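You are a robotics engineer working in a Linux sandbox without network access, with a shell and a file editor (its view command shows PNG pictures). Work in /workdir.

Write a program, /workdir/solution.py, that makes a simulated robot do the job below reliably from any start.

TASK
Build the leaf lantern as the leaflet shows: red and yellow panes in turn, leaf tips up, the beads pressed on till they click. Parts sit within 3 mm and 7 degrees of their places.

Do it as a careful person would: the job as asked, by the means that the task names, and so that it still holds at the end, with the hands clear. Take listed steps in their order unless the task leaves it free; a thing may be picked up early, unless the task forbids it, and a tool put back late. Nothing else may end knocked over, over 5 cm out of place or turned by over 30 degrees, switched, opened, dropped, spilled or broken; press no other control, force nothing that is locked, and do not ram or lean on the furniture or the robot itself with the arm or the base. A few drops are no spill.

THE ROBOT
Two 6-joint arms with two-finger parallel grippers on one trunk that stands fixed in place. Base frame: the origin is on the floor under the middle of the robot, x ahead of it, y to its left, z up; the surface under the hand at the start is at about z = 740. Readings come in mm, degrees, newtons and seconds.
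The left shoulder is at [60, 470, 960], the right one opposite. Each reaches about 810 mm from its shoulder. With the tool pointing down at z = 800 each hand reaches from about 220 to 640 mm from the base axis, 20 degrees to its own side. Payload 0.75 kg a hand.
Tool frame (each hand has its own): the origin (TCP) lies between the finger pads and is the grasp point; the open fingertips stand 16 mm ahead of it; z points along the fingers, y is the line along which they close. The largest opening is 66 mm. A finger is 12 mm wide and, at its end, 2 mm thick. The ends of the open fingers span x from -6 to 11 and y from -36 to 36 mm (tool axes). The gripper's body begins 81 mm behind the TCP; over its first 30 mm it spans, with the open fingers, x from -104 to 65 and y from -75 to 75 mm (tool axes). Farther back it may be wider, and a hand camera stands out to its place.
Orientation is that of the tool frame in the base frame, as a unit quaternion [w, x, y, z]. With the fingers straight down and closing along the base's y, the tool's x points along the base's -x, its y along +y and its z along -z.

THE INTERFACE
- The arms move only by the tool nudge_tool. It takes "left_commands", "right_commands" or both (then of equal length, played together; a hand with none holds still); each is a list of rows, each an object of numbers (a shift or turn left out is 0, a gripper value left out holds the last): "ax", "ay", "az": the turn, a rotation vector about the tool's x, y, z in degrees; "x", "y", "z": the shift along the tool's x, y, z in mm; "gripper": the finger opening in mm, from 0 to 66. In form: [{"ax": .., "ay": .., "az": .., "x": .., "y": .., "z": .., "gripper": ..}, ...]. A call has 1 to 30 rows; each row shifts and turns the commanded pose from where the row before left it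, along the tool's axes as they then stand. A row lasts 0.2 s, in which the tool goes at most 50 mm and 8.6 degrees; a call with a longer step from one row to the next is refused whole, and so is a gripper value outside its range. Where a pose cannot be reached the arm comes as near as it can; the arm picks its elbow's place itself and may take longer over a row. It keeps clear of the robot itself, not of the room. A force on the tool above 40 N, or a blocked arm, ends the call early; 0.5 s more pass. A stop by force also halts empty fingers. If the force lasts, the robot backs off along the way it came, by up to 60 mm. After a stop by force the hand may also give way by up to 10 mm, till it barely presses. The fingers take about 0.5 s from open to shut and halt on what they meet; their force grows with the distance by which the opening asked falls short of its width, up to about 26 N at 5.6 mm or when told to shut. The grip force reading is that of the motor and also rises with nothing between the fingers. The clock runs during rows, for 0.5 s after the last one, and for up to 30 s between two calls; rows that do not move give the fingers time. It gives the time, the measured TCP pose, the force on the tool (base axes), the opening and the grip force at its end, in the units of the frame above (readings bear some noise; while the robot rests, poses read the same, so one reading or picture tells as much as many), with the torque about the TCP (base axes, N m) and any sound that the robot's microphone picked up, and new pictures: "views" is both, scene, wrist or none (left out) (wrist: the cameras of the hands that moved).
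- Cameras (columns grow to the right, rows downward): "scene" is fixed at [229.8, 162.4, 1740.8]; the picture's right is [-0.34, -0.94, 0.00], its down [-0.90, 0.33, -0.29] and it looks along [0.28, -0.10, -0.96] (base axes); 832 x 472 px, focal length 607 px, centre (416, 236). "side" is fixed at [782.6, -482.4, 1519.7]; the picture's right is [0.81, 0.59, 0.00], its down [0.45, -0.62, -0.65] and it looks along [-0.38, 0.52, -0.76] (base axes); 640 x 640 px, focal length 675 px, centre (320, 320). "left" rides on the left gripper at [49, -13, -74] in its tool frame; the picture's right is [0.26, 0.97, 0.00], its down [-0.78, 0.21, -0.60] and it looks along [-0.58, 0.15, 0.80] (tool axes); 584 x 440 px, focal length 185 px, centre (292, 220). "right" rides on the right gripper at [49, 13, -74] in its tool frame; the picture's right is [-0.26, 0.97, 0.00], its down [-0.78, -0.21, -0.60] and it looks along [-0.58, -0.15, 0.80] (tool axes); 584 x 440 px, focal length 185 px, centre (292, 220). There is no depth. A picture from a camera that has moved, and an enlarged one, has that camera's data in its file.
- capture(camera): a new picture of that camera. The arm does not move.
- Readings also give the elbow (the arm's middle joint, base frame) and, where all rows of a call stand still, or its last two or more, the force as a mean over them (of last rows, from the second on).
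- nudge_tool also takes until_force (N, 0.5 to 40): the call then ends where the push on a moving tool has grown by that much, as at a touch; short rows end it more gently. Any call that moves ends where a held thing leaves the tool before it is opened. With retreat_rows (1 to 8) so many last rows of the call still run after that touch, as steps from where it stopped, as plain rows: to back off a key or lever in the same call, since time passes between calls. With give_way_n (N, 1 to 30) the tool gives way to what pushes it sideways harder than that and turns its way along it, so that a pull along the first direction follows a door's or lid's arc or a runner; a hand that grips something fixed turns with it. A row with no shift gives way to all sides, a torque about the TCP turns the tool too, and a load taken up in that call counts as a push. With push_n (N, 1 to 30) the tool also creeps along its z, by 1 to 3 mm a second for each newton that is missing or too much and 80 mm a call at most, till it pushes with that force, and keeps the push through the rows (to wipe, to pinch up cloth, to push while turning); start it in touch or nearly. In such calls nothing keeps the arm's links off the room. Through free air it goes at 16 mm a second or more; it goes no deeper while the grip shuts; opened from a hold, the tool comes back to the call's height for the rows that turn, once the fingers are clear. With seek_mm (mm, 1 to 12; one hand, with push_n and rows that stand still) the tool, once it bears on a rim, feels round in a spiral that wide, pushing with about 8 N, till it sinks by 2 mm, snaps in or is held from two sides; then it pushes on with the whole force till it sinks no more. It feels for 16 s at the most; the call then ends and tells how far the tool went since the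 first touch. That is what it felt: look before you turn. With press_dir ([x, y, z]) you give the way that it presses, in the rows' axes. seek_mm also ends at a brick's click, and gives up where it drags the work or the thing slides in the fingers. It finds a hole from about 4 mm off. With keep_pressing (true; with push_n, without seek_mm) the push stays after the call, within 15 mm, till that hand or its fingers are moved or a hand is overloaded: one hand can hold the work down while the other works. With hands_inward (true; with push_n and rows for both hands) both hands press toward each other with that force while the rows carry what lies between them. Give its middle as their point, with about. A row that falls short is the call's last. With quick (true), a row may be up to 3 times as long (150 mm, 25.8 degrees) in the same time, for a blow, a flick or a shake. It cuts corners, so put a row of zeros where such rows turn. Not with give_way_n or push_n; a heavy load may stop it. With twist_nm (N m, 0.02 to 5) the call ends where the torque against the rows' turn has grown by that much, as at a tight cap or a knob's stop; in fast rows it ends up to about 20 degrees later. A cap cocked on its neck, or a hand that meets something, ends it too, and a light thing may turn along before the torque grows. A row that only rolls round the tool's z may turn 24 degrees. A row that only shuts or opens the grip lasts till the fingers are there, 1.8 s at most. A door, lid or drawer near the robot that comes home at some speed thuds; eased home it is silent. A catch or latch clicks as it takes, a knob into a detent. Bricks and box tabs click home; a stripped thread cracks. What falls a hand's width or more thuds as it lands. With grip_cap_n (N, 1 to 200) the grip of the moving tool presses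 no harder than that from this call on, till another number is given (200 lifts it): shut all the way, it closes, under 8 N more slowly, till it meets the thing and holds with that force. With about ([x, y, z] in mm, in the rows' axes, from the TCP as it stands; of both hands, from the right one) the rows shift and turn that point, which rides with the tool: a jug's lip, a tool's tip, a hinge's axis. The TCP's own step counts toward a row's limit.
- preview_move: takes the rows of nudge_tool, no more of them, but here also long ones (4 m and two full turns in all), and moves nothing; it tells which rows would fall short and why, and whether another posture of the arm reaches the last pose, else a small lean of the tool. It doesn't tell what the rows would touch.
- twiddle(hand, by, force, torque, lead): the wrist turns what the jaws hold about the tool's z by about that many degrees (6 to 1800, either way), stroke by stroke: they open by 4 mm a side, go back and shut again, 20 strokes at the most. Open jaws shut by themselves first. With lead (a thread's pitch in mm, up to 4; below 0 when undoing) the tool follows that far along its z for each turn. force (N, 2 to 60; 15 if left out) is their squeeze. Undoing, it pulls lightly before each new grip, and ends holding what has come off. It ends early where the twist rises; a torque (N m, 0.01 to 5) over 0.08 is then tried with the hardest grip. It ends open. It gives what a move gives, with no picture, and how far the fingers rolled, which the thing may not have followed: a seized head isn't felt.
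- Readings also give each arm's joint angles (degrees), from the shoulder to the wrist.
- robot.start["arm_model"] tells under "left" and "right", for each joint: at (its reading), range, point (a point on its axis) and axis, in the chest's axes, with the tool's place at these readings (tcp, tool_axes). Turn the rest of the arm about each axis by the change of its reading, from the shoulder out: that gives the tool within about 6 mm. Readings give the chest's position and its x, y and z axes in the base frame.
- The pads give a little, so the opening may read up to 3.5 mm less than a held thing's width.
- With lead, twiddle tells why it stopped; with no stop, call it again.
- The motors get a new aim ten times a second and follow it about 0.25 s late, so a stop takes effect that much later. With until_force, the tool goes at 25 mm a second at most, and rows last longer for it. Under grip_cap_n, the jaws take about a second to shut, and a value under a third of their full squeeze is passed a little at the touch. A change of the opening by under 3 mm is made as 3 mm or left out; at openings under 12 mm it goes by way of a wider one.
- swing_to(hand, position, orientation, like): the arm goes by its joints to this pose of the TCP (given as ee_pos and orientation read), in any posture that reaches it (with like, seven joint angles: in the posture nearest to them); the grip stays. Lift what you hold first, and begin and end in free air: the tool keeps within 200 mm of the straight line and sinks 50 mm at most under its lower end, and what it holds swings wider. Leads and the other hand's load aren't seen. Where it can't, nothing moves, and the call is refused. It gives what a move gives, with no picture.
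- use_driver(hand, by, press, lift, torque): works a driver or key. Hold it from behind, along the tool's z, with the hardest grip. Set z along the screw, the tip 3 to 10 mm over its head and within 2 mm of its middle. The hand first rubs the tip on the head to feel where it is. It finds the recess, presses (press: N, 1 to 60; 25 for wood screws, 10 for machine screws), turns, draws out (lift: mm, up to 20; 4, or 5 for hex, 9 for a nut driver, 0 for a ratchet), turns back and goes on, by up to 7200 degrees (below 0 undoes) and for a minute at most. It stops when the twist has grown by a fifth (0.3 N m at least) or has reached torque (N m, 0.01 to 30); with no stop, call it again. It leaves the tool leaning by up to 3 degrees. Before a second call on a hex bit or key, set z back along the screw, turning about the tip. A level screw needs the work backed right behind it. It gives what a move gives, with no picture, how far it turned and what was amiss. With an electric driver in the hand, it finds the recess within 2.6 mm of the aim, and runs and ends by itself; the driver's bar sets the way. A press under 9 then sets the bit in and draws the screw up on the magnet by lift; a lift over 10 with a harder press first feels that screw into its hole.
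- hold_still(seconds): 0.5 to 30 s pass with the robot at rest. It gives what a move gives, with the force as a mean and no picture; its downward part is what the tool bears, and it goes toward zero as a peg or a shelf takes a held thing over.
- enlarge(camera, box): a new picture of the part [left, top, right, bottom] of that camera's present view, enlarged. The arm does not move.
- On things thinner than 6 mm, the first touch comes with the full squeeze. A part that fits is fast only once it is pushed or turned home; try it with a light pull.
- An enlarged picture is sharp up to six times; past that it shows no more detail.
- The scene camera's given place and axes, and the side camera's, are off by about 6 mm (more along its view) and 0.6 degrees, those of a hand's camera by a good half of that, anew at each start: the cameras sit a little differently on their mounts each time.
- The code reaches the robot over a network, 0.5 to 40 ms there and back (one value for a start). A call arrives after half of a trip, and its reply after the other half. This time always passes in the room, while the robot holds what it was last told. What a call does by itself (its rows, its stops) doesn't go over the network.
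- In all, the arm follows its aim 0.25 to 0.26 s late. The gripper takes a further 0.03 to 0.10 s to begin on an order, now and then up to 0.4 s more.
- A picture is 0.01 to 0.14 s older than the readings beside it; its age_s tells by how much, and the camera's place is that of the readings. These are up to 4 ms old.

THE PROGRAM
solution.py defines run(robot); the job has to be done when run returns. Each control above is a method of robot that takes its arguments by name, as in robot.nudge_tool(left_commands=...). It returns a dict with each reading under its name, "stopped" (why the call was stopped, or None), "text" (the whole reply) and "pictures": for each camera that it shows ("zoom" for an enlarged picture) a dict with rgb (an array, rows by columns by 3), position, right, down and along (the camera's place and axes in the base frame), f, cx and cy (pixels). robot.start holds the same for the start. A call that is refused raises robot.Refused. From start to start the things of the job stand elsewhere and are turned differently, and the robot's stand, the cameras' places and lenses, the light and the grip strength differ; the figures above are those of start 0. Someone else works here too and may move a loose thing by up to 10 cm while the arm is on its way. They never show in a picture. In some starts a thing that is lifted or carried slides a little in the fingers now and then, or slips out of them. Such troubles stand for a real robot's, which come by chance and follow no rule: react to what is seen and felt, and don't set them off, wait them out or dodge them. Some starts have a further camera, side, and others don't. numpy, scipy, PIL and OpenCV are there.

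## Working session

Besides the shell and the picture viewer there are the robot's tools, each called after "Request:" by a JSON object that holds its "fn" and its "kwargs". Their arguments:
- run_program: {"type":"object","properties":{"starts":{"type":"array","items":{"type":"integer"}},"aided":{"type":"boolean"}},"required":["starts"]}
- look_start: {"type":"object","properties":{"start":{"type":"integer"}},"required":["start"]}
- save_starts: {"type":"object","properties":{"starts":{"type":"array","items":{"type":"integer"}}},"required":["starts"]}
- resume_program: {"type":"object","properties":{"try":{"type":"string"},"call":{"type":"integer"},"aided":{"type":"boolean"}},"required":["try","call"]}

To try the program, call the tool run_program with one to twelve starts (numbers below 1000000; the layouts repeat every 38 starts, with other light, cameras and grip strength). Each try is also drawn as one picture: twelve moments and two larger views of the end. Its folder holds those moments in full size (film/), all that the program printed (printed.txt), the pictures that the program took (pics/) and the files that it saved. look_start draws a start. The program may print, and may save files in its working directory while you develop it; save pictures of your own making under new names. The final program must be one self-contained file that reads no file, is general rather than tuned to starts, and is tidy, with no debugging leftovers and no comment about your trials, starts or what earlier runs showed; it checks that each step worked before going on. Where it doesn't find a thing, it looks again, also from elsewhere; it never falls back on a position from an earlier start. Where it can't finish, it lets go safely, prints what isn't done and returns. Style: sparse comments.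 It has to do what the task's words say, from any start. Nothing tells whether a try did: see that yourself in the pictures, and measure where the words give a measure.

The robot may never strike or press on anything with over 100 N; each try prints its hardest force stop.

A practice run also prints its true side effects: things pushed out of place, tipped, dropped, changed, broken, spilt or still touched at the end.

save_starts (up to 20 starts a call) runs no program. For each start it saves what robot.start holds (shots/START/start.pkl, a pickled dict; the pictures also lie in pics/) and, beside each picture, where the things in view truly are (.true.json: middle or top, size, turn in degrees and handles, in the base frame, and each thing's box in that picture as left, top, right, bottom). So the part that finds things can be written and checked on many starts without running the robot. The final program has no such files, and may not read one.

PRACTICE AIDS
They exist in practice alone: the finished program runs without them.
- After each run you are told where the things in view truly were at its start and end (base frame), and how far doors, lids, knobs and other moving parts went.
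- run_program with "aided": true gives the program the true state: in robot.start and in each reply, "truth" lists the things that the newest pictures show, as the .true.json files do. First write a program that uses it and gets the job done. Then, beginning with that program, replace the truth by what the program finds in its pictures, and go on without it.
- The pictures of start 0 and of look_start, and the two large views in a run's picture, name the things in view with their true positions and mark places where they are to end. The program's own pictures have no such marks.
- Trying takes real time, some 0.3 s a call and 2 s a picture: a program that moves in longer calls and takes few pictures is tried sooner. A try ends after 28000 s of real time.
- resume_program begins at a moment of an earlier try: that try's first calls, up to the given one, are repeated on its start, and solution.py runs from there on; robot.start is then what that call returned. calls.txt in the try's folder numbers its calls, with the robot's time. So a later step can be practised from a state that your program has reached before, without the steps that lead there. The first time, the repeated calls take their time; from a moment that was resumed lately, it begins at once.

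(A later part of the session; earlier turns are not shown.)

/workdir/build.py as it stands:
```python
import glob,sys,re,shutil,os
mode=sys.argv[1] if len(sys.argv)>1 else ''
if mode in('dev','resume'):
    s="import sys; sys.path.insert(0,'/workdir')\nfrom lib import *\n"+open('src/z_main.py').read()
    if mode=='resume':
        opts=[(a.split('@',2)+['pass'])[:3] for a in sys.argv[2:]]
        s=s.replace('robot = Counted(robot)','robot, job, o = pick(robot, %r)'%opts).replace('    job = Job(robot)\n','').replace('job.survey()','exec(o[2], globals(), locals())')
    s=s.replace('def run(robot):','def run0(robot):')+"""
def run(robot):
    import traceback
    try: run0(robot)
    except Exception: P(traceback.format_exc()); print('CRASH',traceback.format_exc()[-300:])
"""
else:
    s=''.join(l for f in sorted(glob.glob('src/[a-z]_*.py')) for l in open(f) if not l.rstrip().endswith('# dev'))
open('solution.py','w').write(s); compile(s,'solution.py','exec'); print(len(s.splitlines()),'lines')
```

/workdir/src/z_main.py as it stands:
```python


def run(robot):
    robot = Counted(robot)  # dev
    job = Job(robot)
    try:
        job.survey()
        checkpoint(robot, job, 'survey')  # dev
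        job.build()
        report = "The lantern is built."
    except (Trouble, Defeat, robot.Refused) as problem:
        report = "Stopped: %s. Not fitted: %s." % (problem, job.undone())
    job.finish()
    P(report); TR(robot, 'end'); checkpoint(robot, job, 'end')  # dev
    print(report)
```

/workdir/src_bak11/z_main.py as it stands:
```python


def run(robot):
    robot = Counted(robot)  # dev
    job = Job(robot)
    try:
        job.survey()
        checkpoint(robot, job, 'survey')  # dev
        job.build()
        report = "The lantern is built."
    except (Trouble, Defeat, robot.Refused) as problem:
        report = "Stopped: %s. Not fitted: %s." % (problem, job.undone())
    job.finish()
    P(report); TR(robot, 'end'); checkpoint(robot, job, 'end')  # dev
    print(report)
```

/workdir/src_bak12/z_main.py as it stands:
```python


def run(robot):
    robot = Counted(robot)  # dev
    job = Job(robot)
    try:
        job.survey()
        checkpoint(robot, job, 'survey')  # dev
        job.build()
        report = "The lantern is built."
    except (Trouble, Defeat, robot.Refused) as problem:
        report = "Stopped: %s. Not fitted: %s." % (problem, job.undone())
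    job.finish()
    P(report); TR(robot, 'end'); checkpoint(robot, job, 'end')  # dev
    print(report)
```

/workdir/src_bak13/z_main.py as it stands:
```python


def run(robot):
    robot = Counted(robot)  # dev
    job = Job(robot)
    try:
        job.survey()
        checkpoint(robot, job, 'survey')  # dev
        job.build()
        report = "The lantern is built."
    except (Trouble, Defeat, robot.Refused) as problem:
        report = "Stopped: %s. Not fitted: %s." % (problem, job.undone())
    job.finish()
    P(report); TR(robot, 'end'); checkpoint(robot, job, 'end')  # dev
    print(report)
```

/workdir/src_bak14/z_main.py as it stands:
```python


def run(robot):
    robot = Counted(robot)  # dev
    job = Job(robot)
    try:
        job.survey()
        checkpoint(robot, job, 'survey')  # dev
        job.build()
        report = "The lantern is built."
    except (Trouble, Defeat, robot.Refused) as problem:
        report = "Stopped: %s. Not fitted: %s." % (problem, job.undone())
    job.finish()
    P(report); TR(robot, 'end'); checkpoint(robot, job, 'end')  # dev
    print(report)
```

Request:
{"fn": "run_program", "kwargs": {"starts": [75,113,151,189,227,265,230,256], "aided": true}}

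```text
start 75: the program ran to its end; ended at 662 s after 584 calls; force stops 0; side effects: none; picture: runs/045_start75/film.png
truly, at the start (base frame, mm): lantern base middle [482.0, 140.0, 763.0], turned -90.0 degrees; electric tea light middle [323.0, 112.0, 768.0], turned -64.0 degrees; grooved post middle [492.0, 420.0, 809.0], turned -90.0 degrees; grooved post middle [492.0, 365.0, 809.0], turned -90.0 degrees; grooved post middle [492.0, 310.0, 809.0], turned -90.0 degrees; grooved post middle [572.0, 420.0, 809.0], turned -90.0 degrees; grooved post middle [572.0, 365.0, 809.0], turned -90.0 degrees; grooved post middle [572.0, 310.0, 809.0], turned -90.0 degrees; red leaf pane middle [463.0, -5.0, 793.0], turned -90.0 degrees; yellow leaf pane middle [568.0, -5.0, 793.0], turned -90.0 degrees; red leaf pane middle [463.0, -90.0, 793.0], turned -90.0 degrees; yellow leaf pane middle [568.0, -90.0, 793.0], turned -90.0 degrees; red leaf pane middle [463.0, -175.0, 793.0], turned -90.0 degrees; yellow leaf pane middle [568.0, -175.0, 793.0], turned -90.0 degrees; lantern roof middle [339.0, 343.0, 764.0], turned 176.0 degrees; wooden bead middle [382.0, -133.0, 757.0], turned 140.0 degrees
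truly, at the end (base frame, mm): lantern base middle [483.0, 140.0, 763.0], turned -90.0 degrees; electric tea light middle [484.0, 140.0, 791.0], turned -49.0 degrees; grooved post middle [537.0, 171.0, 824.0], turned -90.0 degrees; grooved post middle [483.0, 202.0, 824.0], turned -149.0 degrees; grooved post middle [429.0, 108.0, 824.0], turned -151.0 degrees; grooved post middle [537.0, 109.0, 824.0], turned -151.0 degrees; grooved post middle [483.0, 78.0, 824.0], turned -90.0 degrees; grooved post middle [429.0, 171.0, 824.0], turned -91.0 degrees; red leaf pane middle [537.0, 140.0, 822.0], turned -91.0 degrees; yellow leaf pane middle [511.0, 186.0, 822.0], turned 150.0 degrees; red leaf pane middle [456.0, 186.0, 822.0], turned 30.0 degrees; yellow leaf pane middle [429.0, 140.0, 822.0], turned -89.0 degrees; red leaf pane middle [456.0, 93.0, 822.0], turned -29.0 degrees; yellow leaf pane middle [510.0, 94.0, 822.0], turned -150.0 degrees; lantern roof middle [339.0, 343.0, 764.0], turned 176.0 degrees; wooden bead middle [382.0, -133.0, 757.0], turned 140.0 degrees
Panes are in.

start 113: the program ran to its end; ended at 685 s after 595 calls; force stops 0; side effects: none; picture: runs/045_start113/film.png
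truly, at the start (base frame, mm): lantern base middle [482.0, 140.0, 763.0], turned -90.0 degrees; electric tea light middle [323.0, 112.0, 768.0], turned -64.0 degrees; grooved post middle [492.0, 420.0, 809.0], turned -90.0 degrees; grooved post middle [492.0, 365.0, 809.0], turned -90.0 degrees; grooved post middle [492.0, 310.0, 809.0], turned -90.0 degrees; grooved post middle [572.0, 420.0, 809.0], turned -90.0 degrees; grooved post middle [572.0, 365.0, 809.0], turned -90.0 degrees; grooved post middle [572.0, 310.0, 809.0], turned -90.0 degrees; red leaf pane middle [463.0, -5.0, 793.0], turned -90.0 degrees; yellow leaf pane middle [568.0, -5.0, 793.0], turned -90.0 degrees; red leaf pane middle [463.0, -90.0, 793.0], turned -90.0 degrees; yellow leaf pane middle [568.0, -90.0, 793.0], turned -90.0 degrees; red leaf pane middle [463.0, -175.0, 793.0], turned -90.0 degrees; yellow leaf pane middle [568.0, -175.0, 793.0], turned -90.0 degrees; lantern roof middle [339.0, 343.0, 764.0], turned 176.0 degrees; wooden bead middle [382.0, -133.0, 757.0], turned 140.0 degrees
truly, at the end (base frame, mm): lantern base middle [481.0, 140.0, 763.0], turned -90.0 degrees; electric tea light middle [481.0, 141.0, 791.0], turned -49.0 degrees; grooved post middle [482.0, 78.0, 824.0], turned 150.0 degrees; grooved post middle [481.0, 202.0, 824.0], turned -150.0 degrees; grooved post middle [428.0, 109.0, 824.0], turned -150.0 degrees; grooved post middle [535.0, 110.0, 824.0], turned -149.0 degrees; grooved post middle [535.0, 172.0, 824.0], turned -90.0 degrees; grooved post middle [428.0, 171.0, 824.0], turned -90.0 degrees; red leaf pane middle [534.0, 141.0, 822.0], turned -90.0 degrees; yellow leaf pane middle [508.0, 187.0, 822.0], turned 150.0 degrees; red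 leaf pane middle [455.0, 187.0, 822.0], turned 31.0 degrees; yellow leaf pane middle [428.0, 140.0, 822.0], turned -89.0 degrees; red leaf pane middle [455.0, 94.0, 822.0], turned -31.0 degrees; yellow leaf pane middle [508.0, 94.0, 822.0], turned -149.0 degrees; lantern roof middle [339.0, 343.0, 764.0], turned 175.0 degrees; wooden bead middle [382.0, -133.0, 757.0], turned 140.0 degrees
Panes are in.

start 151: the program ran to its end; ended at 710 s after 619 calls; force stops 0; side effects: none; picture: runs/045_start151/film.png
truly, at the start (base frame, mm): lantern base middle [482.0, 140.0, 763.0], turned -90.0 degrees; electric tea light middle [323.0, 112.0, 768.0], turned -64.0 degrees; grooved post middle [492.0, 420.0, 809.0], turned -90.0 degrees; grooved post middle [492.0, 365.0, 809.0], turned -90.0 degrees; grooved post middle [492.0, 310.0, 809.0], turned -90.0 degrees; grooved post middle [572.0, 420.0, 809.0], turned -90.0 degrees; grooved post middle [572.0, 365.0, 809.0], turned -90.0 degrees; grooved post middle [572.0, 310.0, 809.0], turned -90.0 degrees; red leaf pane middle [463.0, -5.0, 793.0], turned -90.0 degrees; yellow leaf pane middle [568.0, -5.0, 793.0], turned -90.0 degrees; red leaf pane middle [463.0, -90.0, 793.0], turned -90.0 degrees; yellow leaf pane middle [568.0, -90.0, 793.0], turned -90.0 degrees; red leaf pane middle [463.0, -175.0, 793.0], turned -90.0 degrees; yellow leaf pane middle [568.0, -175.0, 793.0], turned -90.0 degrees; lantern roof middle [339.0, 343.0, 764.0], turned 176.0 degrees; wooden bead middle [382.0, -133.0, 757.0], turned 140.0 degrees
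truly, at the end (base frame, mm): lantern base middle [482.0, 140.0, 763.0], turned -90.0 degrees; electric tea light middle [482.0, 140.0, 791.0], turned -49.0 degrees; grooved post middle [536.0, 171.0, 824.0], turned -90.0 degrees; grooved post middle [482.0, 202.0, 824.0], turned -151.0 degrees; grooved post middle [428.0, 109.0, 824.0], turned -150.0 degrees; grooved post middle [536.0, 109.0, 824.0], turned -150.0 degrees; grooved post middle [482.0, 78.0, 824.0], turned -90.0 degrees; grooved post middle [429.0, 171.0, 824.0], turned -90.0 degrees; red leaf pane middle [536.0, 140.0, 822.0], turned -90.0 degrees; yellow leaf pane middle [510.0, 187.0, 822.0], turned 150.0 degrees; red leaf pane middle [455.0, 187.0, 822.0], turned 31.0 degrees; yellow leaf pane middle [429.0, 140.0, 822.0], turned -90.0 degrees; red leaf pane middle [456.0, 94.0, 822.0], turned -31.0 degrees; yellow leaf pane middle [510.0, 94.0, 822.0], turned -150.0 degrees; lantern roof middle [339.0, 343.0, 764.0], turned 175.0 degrees; wooden bead middle [382.0, -133.0, 757.0], turned 140.0 degrees
Panes are in.

start 189: the program ran to its end; ended at 680 s after 612 calls; force stops 0; side effects: none; picture: runs/045_start189/film.png
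truly, at the start (base frame, mm): lantern base middle [482.0, 140.0, 763.0], turned -90.0 degrees; electric tea light middle [323.0, 112.0, 768.0], turned -64.0 degrees; grooved post middle [492.0, 420.0, 809.0], turned -90.0 degrees; grooved post middle [492.0, 365.0, 809.0], turned -90.0 degrees; grooved post middle [492.0, 310.0, 809.0], turned -90.0 degrees; grooved post middle [572.0, 420.0, 809.0], turned -90.0 degrees; grooved post middle [572.0, 365.0, 809.0], turned -90.0 degrees; grooved post middle [572.0, 310.0, 809.0], turned -90.0 degrees; red leaf pane middle [463.0, -5.0, 793.0], turned -90.0 degrees; yellow leaf pane middle [568.0, -5.0, 793.0], turned -90.0 degrees; red leaf pane middle [463.0, -90.0, 793.0], turned -90.0 degrees; yellow leaf pane middle [568.0, -90.0, 793.0], turned -90.0 degrees; red leaf pane middle [463.0, -175.0, 793.0], turned -90.0 degrees; yellow leaf pane middle [568.0, -175.0, 793.0], turned -90.0 degrees; lantern roof middle [339.0, 343.0, 764.0], turned 176.0 degrees; wooden bead middle [382.0, -133.0, 757.0], turned 140.0 degrees
truly, at the end (base frame, mm): lantern base middle [481.0, 140.0, 763.0], turned -90.0 degrees; electric tea light middle [481.0, 141.0, 791.0], turned -50.0 degrees; grooved post middle [535.0, 171.0, 824.0], turned -89.0 degrees; grooved post middle [482.0, 203.0, 824.0], turned -150.0 degrees; grooved post middle [428.0, 109.0, 824.0], turned -150.0 degrees; grooved post middle [535.0, 109.0, 824.0], turned -150.0 degrees; grooved post middle [481.0, 78.0, 824.0], turned -90.0 degrees; grooved post middle [428.0, 172.0, 824.0], turned -91.0 degrees; red leaf pane middle [535.0, 141.0, 822.0], turned -92.0 degrees; yellow leaf pane middle [508.0, 187.0, 822.0], turned -30.0 degrees; red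 leaf pane middle [455.0, 187.0, 822.0], turned 30.0 degrees; yellow leaf pane middle [428.0, 140.0, 822.0], turned -91.0 degrees; red leaf pane middle [455.0, 94.0, 822.0], turned -29.0 degrees; yellow leaf pane middle [508.0, 94.0, 822.0], turned -150.0 degrees; lantern roof middle [339.0, 343.0, 764.0], turned 176.0 degrees; wooden bead middle [382.0, -133.0, 757.0], turned 140.0 degrees
Panes are in.

start 227: the program ran to its end; ended at 723 s after 629 calls; force stops 0; side effects: none; picture: runs/045_start227/film.png
truly, at the start (base frame, mm): lantern base middle [482.0, 140.0, 763.0], turned -90.0 degrees; electric tea light middle [323.0, 112.0, 768.0], turned -64.0 degrees; grooved post middle [492.0, 420.0, 809.0], turned -90.0 degrees; grooved post middle [492.0, 365.0, 809.0], turned -90.0 degrees; grooved post middle [492.0, 310.0, 809.0], turned -90.0 degrees; grooved post middle [572.0, 420.0, 809.0], turned -90.0 degrees; grooved post middle [572.0, 365.0, 809.0], turned -90.0 degrees; grooved post middle [572.0, 310.0, 809.0], turned -90.0 degrees; red leaf pane middle [463.0, -5.0, 793.0], turned -90.0 degrees; yellow leaf pane middle [568.0, -5.0, 793.0], turned -90.0 degrees; red leaf pane middle [463.0, -90.0, 793.0], turned -90.0 degrees; yellow leaf pane middle [568.0, -90.0, 793.0], turned -90.0 degrees; red leaf pane middle [463.0, -175.0, 793.0], turned -90.0 degrees; yellow leaf pane middle [568.0, -175.0, 793.0], turned -90.0 degrees; lantern roof middle [339.0, 343.0, 764.0], turned 176.0 degrees; wooden bead middle [382.0, -133.0, 757.0], turned 140.0 degrees
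truly, at the end (base frame, mm): lantern base middle [482.0, 140.0, 763.0], turned -90.0 degrees; electric tea light middle [482.0, 141.0, 791.0], turned -49.0 degrees; grooved post middle [536.0, 171.0, 824.0], turned -90.0 degrees; grooved post middle [482.0, 202.0, 824.0], turned -150.0 degrees; grooved post middle [429.0, 109.0, 824.0], turned -150.0 degrees; grooved post middle [536.0, 109.0, 824.0], turned -151.0 degrees; grooved post middle [482.0, 78.0, 824.0], turned -90.0 degrees; grooved post middle [429.0, 171.0, 824.0], turned -89.0 degrees; red leaf pane middle [536.0, 141.0, 822.0], turned -89.0 degrees; yellow leaf pane middle [508.0, 187.0, 822.0], turned 150.0 degrees; red leaf pane middle [456.0, 187.0, 822.0], turned 31.0 degrees; yellow leaf pane middle [429.0, 140.0, 822.0], turned -90.0 degrees; red leaf pane middle [456.0, 93.0, 822.0], turned -31.0 degrees; yellow leaf pane middle [509.0, 94.0, 822.0], turned -149.0 degrees; lantern roof middle [339.0, 343.0, 764.0], turned 175.0 degrees; wooden bead middle [382.0, -133.0, 757.0], turned 140.0 degrees
Panes are in.

start 265: the program ran to its end; ended at 685 s after 606 calls; force stops 0; side effects: none; picture: runs/045_start265/film.png
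truly, at the start (base frame, mm): lantern base middle [482.0, 140.0, 763.0], turned -90.0 degrees; electric tea light middle [323.0, 112.0, 768.0], turned -64.0 degrees; grooved post middle [492.0, 420.0, 809.0], turned -90.0 degrees; grooved post middle [492.0, 365.0, 809.0], turned -90.0 degrees; grooved post middle [492.0, 310.0, 809.0], turned -90.0 degrees; grooved post middle [572.0, 420.0, 809.0], turned -90.0 degrees; grooved post middle [572.0, 365.0, 809.0], turned -90.0 degrees; grooved post middle [572.0, 310.0, 809.0], turned -90.0 degrees; red leaf pane middle [463.0, -5.0, 793.0], turned -90.0 degrees; yellow leaf pane middle [568.0, -5.0, 793.0], turned -90.0 degrees; red leaf pane middle [463.0, -90.0, 793.0], turned -90.0 degrees; yellow leaf pane middle [568.0, -90.0, 793.0], turned -90.0 degrees; red leaf pane middle [463.0, -175.0, 793.0], turned -90.0 degrees; yellow leaf pane middle [568.0, -175.0, 793.0], turned -90.0 degrees; lantern roof middle [339.0, 343.0, 764.0], turned 176.0 degrees; wooden bead middle [382.0, -133.0, 757.0], turned 140.0 degrees
truly, at the end (base frame, mm): lantern base middle [482.0, 140.0, 763.0], turned -90.0 degrees; electric tea light middle [482.0, 140.0, 791.0], turned -49.0 degrees; grooved post middle [536.0, 171.0, 824.0], turned -89.0 degrees; grooved post middle [482.0, 202.0, 824.0], turned -151.0 degrees; grooved post middle [429.0, 109.0, 824.0], turned -150.0 degrees; grooved post middle [536.0, 109.0, 824.0], turned -150.0 degrees; grooved post middle [482.0, 78.0, 824.0], turned -90.0 degrees; grooved post middle [428.0, 171.0, 824.0], turned -90.0 degrees; red leaf pane middle [536.0, 139.0, 822.0], turned -90.0 degrees; yellow leaf pane middle [509.0, 186.0, 822.0], turned -30.0 degrees; red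 leaf pane middle [455.0, 186.0, 822.0], turned 31.0 degrees; yellow leaf pane middle [428.0, 140.0, 822.0], turned -90.0 degrees; red leaf pane middle [456.0, 93.0, 822.0], turned -30.0 degrees; yellow leaf pane middle [509.0, 93.0, 822.0], turned -150.0 degrees; lantern roof middle [339.0, 343.0, 764.0], turned 175.0 degrees; wooden bead middle [382.0, -133.0, 757.0], turned 140.0 degrees
Panes are in.

start 230: the program ran to its end; ended at 709 s after 620 calls; force stops 0; side effects: none; picture: runs/045_start230/film.png
truly, at the start (base frame, mm): lantern base middle [482.0, 140.0, 763.0], turned -90.0 degrees; electric tea light middle [350.0, 74.0, 768.0], turned -34.0 degrees; grooved post middle [492.0, 420.0, 809.0], turned -90.0 degrees; grooved post middle [492.0, 365.0, 809.0], turned -90.0 degrees; grooved post middle [492.0, 310.0, 809.0], turned -90.0 degrees; grooved post middle [572.0, 420.0, 809.0], turned -90.0 degrees; grooved post middle [572.0, 365.0, 809.0], turned -90.0 degrees; grooved post middle [572.0, 310.0, 809.0], turned -90.0 degrees; red leaf pane middle [463.0, -5.0, 793.0], turned -90.0 degrees; yellow leaf pane middle [568.0, -5.0, 793.0], turned -90.0 degrees; red leaf pane middle [463.0, -90.0, 793.0], turned -90.0 degrees; yellow leaf pane middle [568.0, -90.0, 793.0], turned -90.0 degrees; red leaf pane middle [463.0, -175.0, 793.0], turned -90.0 degrees; yellow leaf pane middle [568.0, -175.0, 793.0], turned -90.0 degrees; lantern roof middle [377.0, 360.0, 764.0], turned -90.0 degrees; wooden bead middle [495.0, -73.0, 757.0], turned -22.0 degrees
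truly, at the end (base frame, mm): lantern base middle [482.0, 140.0, 763.0], turned -90.0 degrees; electric tea light middle [481.0, 140.0, 791.0], turned -4.0 degrees; grooved post middle [535.0, 171.0, 824.0], turned -89.0 degrees; grooved post middle [428.0, 171.0, 824.0], turned -90.0 degrees; grooved post middle [428.0, 109.0, 824.0], turned -150.0 degrees; grooved post middle [535.0, 109.0, 824.0], turned -149.0 degrees; grooved post middle [482.0, 202.0, 824.0], turned -151.0 degrees; grooved post middle [482.0, 78.0, 824.0], turned -90.0 degrees; red leaf pane middle [535.0, 140.0, 822.0], turned -89.0 degrees; yellow leaf pane middle [508.0, 186.0, 822.0], turned 151.0 degrees; red leaf pane middle [455.0, 186.0, 822.0], turned 30.0 degrees; yellow leaf pane middle [428.0, 140.0, 822.0], turned -90.0 degrees; red leaf pane middle [455.0, 93.0, 822.0], turned -30.0 degrees; yellow leaf pane middle [509.0, 94.0, 822.0], turned -149.0 degrees; lantern roof middle [377.0, 360.0, 764.0], turned -90.0 degrees; wooden bead middle [495.0, -73.0, 757.0], turned -22.0 degrees
Panes are in.

start 256: the program ran to its end; ended at 822 s after 686 calls; force stops 0; side effects: none; picture: runs/045_start256/film.png
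truly, at the start (base frame, mm): lantern base middle [532.0, 190.0, 763.0], turned -90.0 degrees; electric tea light middle [381.0, 246.0, 768.0], turned 119.0 degrees; grooved post middle [542.0, 470.0, 809.0], turned -90.0 degrees; grooved post middle [542.0, 415.0, 809.0], turned -90.0 degrees; grooved post middle [542.0, 360.0, 809.0], turned -90.0 degrees; grooved post middle [622.0, 470.0, 809.0], turned -90.0 degrees; grooved post middle [622.0, 415.0, 809.0], turned -90.0 degrees; grooved post middle [622.0, 360.0, 809.0], turned -90.0 degrees; red leaf pane middle [513.0, 45.0, 793.0], turned -90.0 degrees; yellow leaf pane middle [618.0, 45.0, 793.0], turned -90.0 degrees; red leaf pane middle [513.0, -40.0, 793.0], turned -90.0 degrees; yellow leaf pane middle [618.0, -40.0, 793.0], turned -90.0 degrees; red leaf pane middle [513.0, -125.0, 793.0], turned -90.0 degrees; yellow leaf pane middle [618.0, -125.0, 793.0], turned -90.0 degrees; lantern roof middle [427.0, 410.0, 764.0], turned -90.0 degrees; wooden bead middle [586.0, -150.0, 757.0], turned 52.0 degrees
truly, at the end (base frame, mm): lantern base middle [533.0, 189.0, 763.0], turned -90.0 degrees; electric tea light middle [533.0, 189.0, 791.0], turned 118.0 degrees; grooved post middle [587.0, 220.0, 824.0], turned -90.0 degrees; grooved post middle [479.0, 220.0, 824.0], turned -89.0 degrees; grooved post middle [533.0, 251.0, 824.0], turned -150.0 degrees; grooved post middle [587.0, 158.0, 824.0], turned -150.0 degrees; grooved post middle [533.0, 127.0, 824.0], turned -90.0 degrees; grooved post middle [479.0, 158.0, 824.0], turned -150.0 degrees; red leaf pane middle [507.0, 142.0, 822.0], turned -30.0 degrees; yellow leaf pane middle [560.0, 143.0, 822.0], turned -149.0 degrees; red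 leaf pane middle [506.0, 236.0, 822.0], turned 30.0 degrees; yellow leaf pane middle [479.0, 189.0, 822.0], turned 90.0 degrees; red leaf pane middle [587.0, 189.0, 822.0], turned -89.0 degrees; yellow leaf pane middle [560.0, 235.0, 822.0], turned 150.0 degrees; lantern roof middle [427.0, 410.0, 764.0], turned -90.0 degrees; wooden bead middle [585.0, -150.0, 757.0], turned 52.0 degrees
Panes are in.
```

```bash
cd /workdir && python3 build.py; for d in runs/045*; do echo == $d; grep -E 'FORCED|TROUBLE|!!|Stopped|search|SHORT|SLID|miscount' $d/log.txt | grep -vE '!! None heard: (a |[a-z ]*)?(snap|click)' | cut -c1-170; grep -E -A12 "^pane.*\('take'.*(83\)|82\))" $d/log.txt | grep -E "^pane|grip|hold|draw" | cut -c1-200 | head -7; done
```

```text
2500 lines
== runs/045_start113
pane 0 from [555.13   5.16   0.02] 9.2 [('take', 'l', ((0, 0, 83), 0, 50, (2, 11)), 0), ('fit', 'l', ((0, 0, 83), 0, 50, (2, 11)), 0)]
  grip left 52.8 0.97 [-0.22 -0.69  0.05  0.18 -0.25  0.22]
  draw [  0.42   1.21 -14.47  -0.04   0.31   0.31] 0
  draw [ 0.53  0.81 -9.55  0.11  0.17 -0.01] 0
  draw [ 0.35  1.2  -3.81  0.15  0.01  0.23] 0
  draw [ 0.18  0.35  4.56 -0.1  -0.2   0.29] 0
  hold pane [-0.16  0.49  0.75  0.5   1.18 -0.15] 0.85 0.85 340 2
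== runs/045_start151
FORCED
pane 0 from [555.42   5.25   0.02] 15.1 [('take', 'l', ((0, -3.5, 83), 0, 50, (2, 11)), 1), ('fit', 'l', ((0, -3.5, 83), 0, 50, (2, 11)), 1)]
  grip left 52.8 1.29 [-1.12  0.14 -0.7  -0.32 -0.07 -0.11]
  draw [  0.27   0.32 -14.68  -0.01   0.13   0.17] 0
  draw [ -0.28   1.25 -11.9    0.07   0.47   0.27] 0
  draw [ 0.09  0.44 -4.1   0.07 -0.08  0.16] 0
  draw [ 0.49 -1.03  5.72 -0.86 -0.31  0.19] 0
  hold pane [-0.58  0.57 -0.15 -0.48  0.27 -0.14] 0.87 0.86 338 2
== runs/045_start189
FORCED
pane 0 from [555.12   5.23   0.02] 14.9 [('take', 'l', ((0, -3.5, 83), 0, 50, (2, 11)), 1), ('fit', 'l', ((0, -3.5, 83), 0, 50, (2, 11)), 1)]
  grip left 52.8 3.37 [ 2.41  1.09  2.29 -0.24 -0.41  0.15]
  draw [  0.11  -0.14 -13.75   0.18   0.1    0.12] 0
  draw [-0.24  0.2  -9.67  0.16  0.29 -0.15] 0
  draw [-0.18 -0.29 -2.2  -0.05  0.03  0.09] 0
  hold pane [-1.04  0.5   0.54 -1.35  1.34  1.69] 0.86 0.86 342 2
pane 0 from [554.08   4.35  19.17] 8.4 [('fit', 'l', ((0, -3.5, 83), 0, 50, (2, 11)), 1)]
== runs/045_start227
pane 0 from [555.12   5.13   0.02] 13.0 [('take', 'l', ((0, 0, 83), 0, 47, (2, 11)), 1), ('fit', 'l', ((0, 0, 83), 0, 47, (2, 11)), 1)]
  grip left 52.7 7.26 [7.21 2.24 3.1  0.2  0.91 0.44]
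  draw [ 0.57 -0.52 -6.04 -0.36 -0.15  0.29] 0
  draw [-0.44 -0.83  1.84 -0.44 -0.04 -0.1 ] 0
  hold pane [-3.67  0.02 -2.66 -0.4   0.17  1.17] 0.85 0.9 345 2
pane 0 from [555.07   2.74  26.8 ] 5.7 [('fit', 'l', ((0, 0, 83), 0, 47, (2, 11)), 1)]
== runs/045_start230
pane 0 from [555.15   5.22   0.02] 11.2 [('take', 'r', ((0, -21, 82), 90, 58, (2, 11)), 0), ('offer', 'r', ((0, -21, 82), 90, 58, (2, 11)), 0), ('take', 'l', ((0, 13, 78), 90, 0, (2, 8)), 0), ('fit', 
  grip right 1.9 0.81 [ 0.11  0.76 -0.38 -0.14  0.51  0.08]
  draw [ -0.93  -0.23 -14.56  -0.08   0.19   0.06] 0
  draw [ -0.21  -0.68 -10.24  -0.44   0.21   0.03] 0
  draw [-0.3  -0.22 -3.86 -0.23  0.01  0.09] 0
  draw [-0.81 -0.09  0.66 -0.08  0.31  0.06] 0
  hold pane [-0.16  0.02 -0.31 -0.17 -0.84 -0.26] 0.57 0.58 297 2
== runs/045_start256
FORCED
pane 4 from [605.31  55.09   0.03] 48.1 [('take', 'l', ((0, -3.5, 83), 0, 50, (2, 11)), 0), ('fit', 'l', ((0, -3.5, 83), 0, 50, (2, 11)), 0)]
  grip left 53.1 1.07 [ 0.65  0.78  0.31  0.06 -0.25  0.23]
  draw [  0.47  -0.   -16.23  -0.05   0.26  -0.06] 0
  draw [ -0.53   1.88 -14.61   0.3    0.41   0.13] 0
  draw [ 0.28  1.52 -9.57  0.13  0.18  0.33] 0
  draw [ 0.73  0.89 -4.74 -0.03 -0.01  0.36] 0
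  draw [-0.39  1.14  0.54  0.12  0.18  0.12] 0
== runs/045_start265
FORCED
pane 0 from [555.19   5.21   0.03] 15.1 [('take', 'l', ((0, -3.5, 83), 0, 50, (2, 11)), 1), ('fit', 'l', ((0, -3.5, 83), 0, 50, (2, 11)), 1)]
  grip left 53.4 1.18 [-1.76  1.46  0.46 -0.36 -0.74  0.17]
  draw [ -0.59   0.37 -17.     0.1    0.45   0.11] 0
  draw [ -0.54   0.73 -14.07   0.1    0.4    0.14] 0
  draw [ 0.21  0.8  -8.09  0.12  0.23  0.3 ] 0
  draw [-0.08  0.52 -5.    0.31  0.25 -0.09] 0
  draw [-0.22  0.15 -1.1   0.1   0.3  -0.1 ] 0
== runs/045_start75
pane 0 from [555.25   5.27   0.03] 9.5 [('take', 'l', ((0, 0, 83), 0, 50, (2, 11)), 0), ('fit', 'l', ((0, 0, 83), 0, 50, (2, 11)), 0)]
  grip left 52.9 0.96 [-0.65  0.2   0.87  0.02 -0.2   0.13]
  draw [  0.21  -0.79 -12.08  -0.55  -0.04   0.01] 0
  draw [ 0.23 -0.27 -5.23 -0.45  0.01  0.07] 0
  draw [-0.69  0.79 -0.18 -0.06  0.2   0.29] 0
  hold pane [-0.75 -0.34 -0.28  0.15  0.66  0.38] 0.86 0.87 338 2
pane 0 from [553.14   6.17  20.73] 6.1 [('fit', 'l', ((0, 0, 83), 0, 50, (2, 11)), 1)]
```

```bash
cd /workdir && grep -n -B14 -A22 "grip left 52.7 7.26" runs/045_start227/log.txt | cut -c1-200; grep -n "def settle" -A48 src/c_arm.py
```

```text
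501-    #127
502-   T  base 482,140/-90/0 | pa@1 r54 z29 t0 | pa@119 r54 z29 t0 | pa@179 r52 z112 t0 | pa@241 r53 z29 t0 | pa@300 r53 z29 t0 | po@150 r61 z16 t1 | po@210 r61 z16 t1 | po@271 r62 z16 t0 | po@30 r62 
503-  seen [ 0.39  1.05 84.61  0.25  0.13  0.22]
504-  home [-0.75 -0.59 35.55 -0.3   0.26  0.09] [1.5 1.8 1.6] 40
505-  watch [-0.82 -0.06  0.13 -0.01 -0.04 -0.3 ] 0.6 385
506-  check [-0.87  0.22  1.24  0.17  0.73 -0.62] 0.78 0.79 107
507-   T  base 482,140/-90/0 | pa@1 r54 z29 t0 | pa@119 r54 z29 t0 | pa@180 r53 z29 t0 | pa@241 r54 z29 t0 | pa@300 r53 z29 t0 | po@150 r61 z16 t0 | po@210 r61 z16 t0 | po@270 r62 z16 t0 | po@30 r62 z
508-    #128
509-checkpoint 586 pane 2 cpu 164 {'swi': (2, 0.93), 'nud': (360, 2.84), 'cap': (120, 0.77), 'enl': (104, 0.7)}
510-pane 0 from [555.12   5.13   0.02] 13.0 [('take', 'l', ((0, 0, 83), 0, 47, (2, 11)), 1), ('fit', 'l', ((0, 0, 83), 0, 47, (2, 11)), 1)]
511-  locate pane [-0.29  0.27  0.2   0.18  0.95  0.18] 0.81 318 True
512-    #129
513-  locate pane [-0.06 -0.05  0.25 -0.02 -0.01 -0.02] 0.81 316 True
514-    #130
515:  grip left 52.7 7.26 [7.21 2.24 3.1  0.2  0.91 0.44]
516-  draw [ 0.57 -0.52 -6.04 -0.36 -0.15  0.29] 0
517-  draw [-0.44 -0.83  1.84 -0.44 -0.04 -0.1 ] 0
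518-  hold pane [-3.67  0.02 -2.66 -0.4   0.17  1.17] 0.85 0.9 345 2
519-    #131
520-pane 0 from [555.07   2.74  26.8 ] 5.7 [('fit', 'l', ((0, 0, 83), 0, 47, (2, 11)), 1)]
521-  lantern [-0.83 -0.28  0.01  0.01  0.   -0.44] 0.57 520 True
522-    #132
523-  hold pane [-0.6  -0.23  0.11 -0.1   0.69  0.01] 0.88 0.88 231 2
524-    #133
525-   T  base 482,140/-90/0 | pa@1 r54 z29 t0 | pa@119 r54 z29 t0 | pa@180 r53 z29 t0 | pa@241 r54 z29 t0 | pa@300 r53 z29 t0 | pa@60 r56 z144 t0 | po@150 r61 z16 t0 | po@210 r61 z16 t0 | po@270 r62 
526-  lantern [-0.33  0.05 -0.    0.01  0.   -0.16] 0.57 472 True
527-    #134
528-  hold pane [-0.18  0.21  0.12  0.18  0.14  0.01] 0.89 0.89 231 2
529-    #135
530-   T  base 482,140/-90/0 | pa@1 r54 z29 t0 | pa@119 r54 z29 t0 | pa@180 r53 z29 t0 | pa@241 r54 z29 t0 | pa@300 r53 z29 t0 | pa@60 r56 z120 t1 | po@150 r61 z16 t0 | po@210 r61 z16 t0 | po@270 r62 
531-  hover [-0.    0.   92.89  0.17  0.33 -0.16] 0.57
532-  probe [-0.17  2.38 81.11  0.38  0.26  0.07] [ 8.5 -2.7  0.4]
533-  lantern [ 0.06  0.26  0.04  0.    0.   -0.01] 0.55 467 True
534-    #136
535-  hold pane [ 0.05  0.01  0.05 -0.02 -0.03 -0.05] 0.89 0.89 201 2
536-    #137
537-   T  base 482,140/-90/0 | pa@1 r54 z29 t0 | pa@119 r54 z29 t1 | pa@180 r53 z29 t0 | pa@241 r54 z29 t0 | pa@300 r53 z29 t0 | pa@61 r56 z108 t1 | po@150 r61 z16 t0 | po@210 r61 z16 t0 | po@270 r62 
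374:    def settle(self, T, tip=(0, 0, 0), tol=(0.6, 1.5, 0.8), tries=9):
375-        """Bring the tool's point tip to where pose T has it; tol is level and upright mm, and degrees."""
376-        weight = 1 / np.r_[tol[0], tol[0], tol[1], [tol[2] * RAD] * 3]
377-        at, boost = shift(*tip), 1
378-        for n in range(tries + 1):
379-            now = self.pose @ at
380-            e = gap(now, T @ at) * weight
381-            off = max(np.linalg.norm(e[:2]), abs(e[2]), np.linalg.norm(e[3:]))
382-            self.off = off  # dev
383-            if off < 1 + 0.08 * n or n == tries:
384-                break
385-            J = self.jacobian(now[:3, 3]) * weight[:, None]
386-            best = None
387-            for used in map(np.array, itertools.product((False, True), repeat=6)):
388-                dq, A = np.zeros(6), J[:, used]
389-                dq[used] = np.linalg.solve(A.T @ A + np.eye(used.sum()) / (3 * RAD) ** 2, A.T @ e)
390-                cost = np.sum((J @ dq - e) ** 2) + np.sum((A * 0.05 * RAD) ** 2) + 0.01 * used.sum()
391-                if best is None or cost < best[0]:
392-                    best = cost, dq
393-            before = self.q
394-            if not self.follow([before + best[1] * boost], pause=1) or self.force[2] > 18:
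395-                self.ease(pause=1)
396-                break
397-            boost = min(boost + 0.7, 3) if np.linalg.norm(J @ (self.q - before)) < 0.3 * off else 1
398-
399-    def descend(self, T, tip):
400-        """A short way down to T in which the shoulder doesn't rise, as it would then give way at the least touch."""
401-        path = self.straight(self.pose, T, 4)
402-        if path is None:
403-            raise Trouble("no straight way for the %s arm" % self.side)
404-        J = self.jacobian(apply(self.pose, tip)) / np.r_[1, 1, 1, [5 * RAD] * 3][:, None]
405-        trade = np.insert(np.linalg.lstsq(np.delete(J, 1, 1), -J[:, 1], rcond=None)[0], 1, 1)
406-        return self.follow([q + trade * max(0, self.q[1] - q[1]) for q in path], free=False, pause=1)
407-
408-    def press(self, q, point, force, aside):
409-        """From the joint angles q, bear down on a point with a force through their springs, aiming so far aside."""
410-        J = self.jacobian(point)[:3]
411-        give = J.T / self.STIFFNESS[:, None]
412-        lead = self.bands.lead(q, np.r_[0, 0.6, 0, 0, 0, 0])
413-        goal = q + give @ (np.linalg.solve(J @ give, aside) - force * EZ) + lead
414-        return self.send([(self.command + goal) / 2, goal], pause=2)
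415-
416-    def ease(self, **options):
417-        """Stop bearing on anything."""
418-        self.send([self.q + self.bands.lead(self.q, 0)], **options)
419-
420-    def shut(self):
421-        return self.send([], pause=2, grip=0)
422-
```

```bash
cd /workdir && sed -n 586,612p runs/045_start227/calls.txt | cut -c1-220; sed -n 276,333p src/c_arm.py; sed -n 356,373p src/c_arm.py; grep -n "MOVES" src/*.py
```

```text
586 664.2 s enlarge
587 674.0 s nudge_tool
588 677.0 s nudge_tool
589 678.0 s nudge_tool
590 678.0 s capture
591 678.1 s enlarge
592 679.6 s nudge_tool
593 679.6 s capture
594 679.7 s enlarge
595 681.2 s nudge_tool
596 682.1 s nudge_tool
597 683.1 s nudge_tool
598 684.1 s nudge_tool
599 685.0 s nudge_tool
600 686.0 s nudge_tool
601 686.9 s nudge_tool
602 687.9 s nudge_tool
603 688.8 s nudge_tool
604 689.9 s nudge_tool
605 691.6 s nudge_tool
606 692.5 s nudge_tool
607 693.5 s nudge_tool
608 693.5 s capture
609 693.6 s enlarge
610 701.7 s nudge_tool
611 704.4 s nudge_tool
612 705.4 s nudge_tool
    def solids(self, q=None):
        q = self.q if q is None else q
        return self.hand.solids(self.cal.tool(q), self.width) + [(FOREARM.solids[0], self.forearm(q))]

    def trunk(self):
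        return [(solid, self.cal.stand()) for solid in TRUNK]

    def rest(self):
        """Tell the motors to stay where they are, which also makes their command known."""
        self.bands.restart()
        self.command = self.q + self.bands.lead(self.q, 0)
        T = self.chain.fk(self.command)
        x, y, z, w = Rotation.from_matrix(T[:3, :3]).as_quat()
        try:
            self.take_in(self.robot.swing_to(hand=self.side, position=T[:3, 3].tolist(), orientation=[w, x, y, z]))
        except self.robot.Refused:
            self.command = self.q.copy()

    def send(self, commands, pause=0, grip=None, **options):
        """Play joint commands, one a row."""
        T, rows = self.chain.fk(self.command), []
        for self.command in commands:
            d = gap(T, self.chain.fk(self.command))
            n = int(max(np.linalg.norm(d[:3]) / 48, np.linalg.norm(d[3:]) / (8.3 * RAD))) + 1
            for _ in range(n):
                step = np.r_[d[:3] @ T[:3, :3], d[3:] @ T[:3, :3] / RAD] / n
                rows.append(dict(zip(("x", "y", "z", "ax", "ay", "az"), map(float, step))))
                T = nudged(T, d / n)
        rows += [{} for _ in range(pause)]
        if grip is not None:
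            rows[0]["gripper"] = self.opening = float(grip)
        for i in range(0, len(rows), 30):
            if not self.take_in(self.robot.nudge_tool(**{self.side + "_commands": rows[i:i + 30]}, **options)):
                self.rest()
                return False
        return True

    def follow(self, path, free=True, **options):
        """Go through joint angles, leading each joint by its dead band; in free air, learn those bands."""
        commands, anchor, way, run = [], self.q.copy(), np.zeros(6), np.zeros(6)
        for q in path:
            moves = np.abs(q - anchor) > 0.04 * RAD
            run = np.where(moves & (np.sign(q - anchor) != way), 0, run) + moves * np.abs(q - anchor)
            way, anchor = np.where(moves, np.sign(q - anchor), way), np.where(moves, q, anchor)
            commands.append(anchor + self.bands.lead(q, way))
        q0, c0 = self.q.copy(), self.command.copy()  # dev
        done = self.send(commands, **options)
        MOVES.append((self.side, free, len(path), options.get('pause', 0), q0, c0, anchor, way, run, commands[-1], self.q.copy(), self.chain.load(anchor), self.jacobian(self.pose[:3, 3]), self.robot.n))  # dev
        if done and free and np.linalg.norm(gap(self.chain.fk(anchor), self.chain.fk(self.q))[:3]) > 18:
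            P('  SHORT', gap(self.chain.fk(anchor), self.chain.fk(self.q)) / DEG)  # dev
            self.rest()
            return False
        if done and free:
            strayed = (way == 0) & (np.abs(self.q - anchor) > 0.4 * RAD)
            way = np.where(strayed, np.sign(self.q - anchor), way)
            self.bands.learn(anchor, way, self.command - self.q, strayed | (run > 0.15 * RAD))
        return done

    def curved(self, a, b):
        """Joint angles evenly from a to b."""
        along = [self.chain.fk(a + (b - a) * s) for s in np.linspace(0, 1, 6)]
        d = np.array([gap(A, B) for A, B in zip(along, along[1:])])
        rows = max(np.linalg.norm(d[:, :3], axis=1).sum() / 36, np.linalg.norm(d[:, 3:], axis=1).sum() / (7 * RAD),
                   np.abs(b - a).max() / (9 * RAD))
        return [a + (b - a) * s for s in self.fractions(rows)]

    def line(self, T, step=25, **options):
        path = self.straight(self.pose, T, step)
        if path is None:
            raise Trouble("no straight way for the %s arm" % self.side)
        return self.follow(path, **options)

    def jacobian(self, point):
        _, axes, points = self.chain.links(self.q + self.cal.offsets(self.q))
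        return np.r_[np.cross(axes, apply(inv(self.cal.stand()), point) - points).T, axes.T]

src/c_arm.py:323:        MOVES.append((self.side, free, len(path), options.get('pause', 0), q0, c0, anchor, way, run, commands[-1], self.q.copy(), self.chain.load(anchor), self.jacobian(self.pose[:3, 3]), self.robot.n))  # dev
```

```bash
cd /workdir && python3 - <<'E'
from lib import *
M=pickle.load(open('runs/045_start227/moves.pkl','rb'))
for m in M:
    if 592<=m[-1]<=607:
        side,free,n,pause,q0,c0,anchor,way,run,c1,q1,load,J,k=m
        print(k,n,'q0',(q0/RAD).round(1),'want',((anchor-q0)/RAD).round(2),'got',((q1-q0)/RAD).round(2),'lead',((c1-q1)/RAD).round(2),'dp',(J@(q1-q0))[:3].round(1))
E
sed -n '/^class Bands/,/^class Ears/p' src/c_arm.py
```

```text
592 4 q0 [ 53.6  56.5  45.4 -39.8  57.3  72.5] want [-1.62  6.11 -9.53  2.69  2.21 -4.48] got [-1.5   6.24 -9.48  2.56  2.23 -4.06] lead [-0.15 -0.42 -0.95  0.33  0.35 -0.69] dp [ 17.    1.5 -17.4]
595 4 q0 [ 52.1  62.7  36.1 -37.3  59.5  68.4] want [-1.18  5.38 -8.44  1.57  1.48 -3.41] got [-0.97  6.14 -9.84  1.61  2.43 -3.4 ] lead [-0.27 -1.05  0.41  0.18 -0.53 -0.34] dp [ 12.2   1.1 -13.2]
596 1 q0 [ 51.2  68.8  26.2 -35.7  61.9  65. ] want [ 0.    0.    0.   -0.58  0.09  0.  ] got [-0.02  0.    0.59 -0.47 -0.11  0.1 ] lead [ 0.1  -1.96 -0.65 -0.37  0.38 -0.06] dp [ 0.1  1.8 -3. ]
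597 1 q0 [ 51.2  68.8  26.8 -36.2  61.8  65.1] want [ 0.    0.   -0.54 -0.12  0.12  0.  ] got [ 0.01  0.02  0.27 -0.34 -0.42  0.54] lead [ 0.08 -1.81 -1.62  0.01  0.85 -0.61] dp [ 0.5 -0.3 -1. ]
598 1 q0 [ 51.2  68.9  27.1 -36.5  61.4  65.6] want [ 0.    0.   -0.84  0.19  0.55 -0.5 ] got [ 0.01 -0.01 -0.01 -0.   -0.   -0.  ] lead [ 0.08 -1.65 -1.92  0.44  0.97 -0.9 ] dp [-0.  -0.1  0.2]
599 1 q0 [ 51.2  68.8  27.1 -36.5  61.4  65.6] want [ 0.    0.   -1.36  0.27  0.9  -0.79] got [-0.01 -0.01 -0.16  0.03  0.23 -0.1 ] lead [ 0.09 -1.5  -2.6   0.54  1.25 -1.21] dp [0.1 0.4 0.9]
600 1 q0 [ 51.2  68.8  26.9 -36.5  61.6  65.5] want [ 0.    0.   -1.51  0.39  0.71 -0.94] got [ 0.01  0.01 -0.88  0.48  0.3  -0.84] lead [ 0.07 -1.32 -2.46  0.28  1.16 -0.79] dp [ 0.2 -1.7  4.5]
601 1 q0 [ 51.2  68.8  26.  -36.   61.9  64.7] want [ 0.    0.    0.23 -0.34  0.    0.37] got [ 0.01  0.05 -1.8   0.17  1.31 -0.33] lead [ 0.07 -1.3   0.92 -0.54 -0.7   0.44] dp [ 1.1 -0.1  9.8]
602 1 q0 [ 51.2  68.9  24.2 -35.8  63.2  64.4] want [ 0.    0.    1.89 -0.46 -1.12  0.61] got [-0.    0.04 -0.09  0.01  0.02  0.04] lead [ 0.09 -1.51  1.33 -0.59 -0.94  0.47] dp [ 0.1 -0.1  0.1]
603 1 q0 [ 51.2  68.9  24.1 -35.8  63.2  64.4] want [ 0.    0.    3.23 -0.75 -1.86  0.92] got [-0.01 -0.16  3.06 -0.43 -1.78  0.81] lead [ 0.09 -1.56  0.02 -0.51 -0.1   0.18] dp [ -2.6   2.1 -16. ]
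604 1 q0 [ 51.2  68.8  27.2 -36.2  61.5  65.2] want [ 0.    0.   -0.8  -0.1   0.38  0.  ] got [ 0.    0.12 -2.22  0.03  0.83 -0.39] lead [ 0.08 -1.85  0.44 -0.35 -0.06  0.25] dp [ 2.7 -2.2 12.5]
606 2 q0 [ 51.1  69.   23.9 -35.8  62.9  64.1] want [ 0.   -0.17 -1.    0.38  0.92 -0.82] got [ 0.    0.06 -2.71  0.72  1.96 -1.35] lead [ 0.08 -3.53  1.14 -0.19 -0.8   0.29] dp [ 0.3 -0.3 13.9]
607 2 q0 [ 51.1  69.1  21.2 -35.1  64.8  62.7] want [ 0.   -0.28 -0.83  0.45  1.01 -1.28] got [ 0.01 -1.17  0.79  0.4   0.07 -0.6 ] lead [ 0.08 -2.39 -2.26  0.21  1.2  -0.93] dp [-1.  -0.3  7.9]
class Bands:
    """Kalman filter for how far a command has to lead each joint to move it one way.

    State: four terms a joint 0:24 (a constant, its load, and its friction without and with load), and a shift
    of the whole command 24:27.
    """

    LOADS = np.array([1, 13, 6, 1.5, 1.5, 1])
    SPREAD = np.outer([.08, .3, .15, .08, .12, .08], [1, 1, .7, .7]).ravel() * RAD
    NOISE = np.array([.12, .15, .14, .3, .2, .3]) * RAD

    def __init__(self, chain):
        self.chain = chain
        self.x = np.r_[0, 0, .14, 0, -.15, -.45, .6, .5, .1, 0, .3, 0,
                       0, 0, .12, 0, -.05, 0, .24, 0, 0, 0, .14, 0, 0, 0, 0] * RAD
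        self.P = np.diag(np.r_[self.SPREAD, 1, 1, 1] ** 2)

    def restart(self):
        self.x[24:], self.P = 0, block_diag(self.P[:24, :24], np.eye(3))

    def terms(self, q, way):
        load, way = self.chain.load(q) / self.LOADS, way * np.ones(6)
        own = np.c_[np.ones(6), load, way, way * np.abs(load)]
        return np.c_[(np.eye(6)[:, :, None] * own).reshape(6, 24), np.linalg.pinv(self.chain.jacobian(q)[1])[:, :3]]

    def lead(self, q, way):
        return self.terms(q, way) @ self.x

    def learn(self, q, way, lead, moved):
        H = self.terms(q, way)[moved]
        self.P += np.diag(np.r_[self.SPREAD * 0.03, 0.1, 0.1, 0.1] ** 2)
        S = H @ self.P @ H.T + np.diag(self.NOISE[moved] ** 2) + H[:, 24:] @ H[:, 24:].T / 16
        gain, limit = np.linalg.solve(S, H @ self.P).T, 3 * np.sqrt(np.diag(S))
        self.x += gain @ np.clip(lead[moved] - H @ self.x, -limit, limit)
        self.P -= gain @ H @ self.P
        self.P = (self.P + self.P.T) / 2


class Ears:
```

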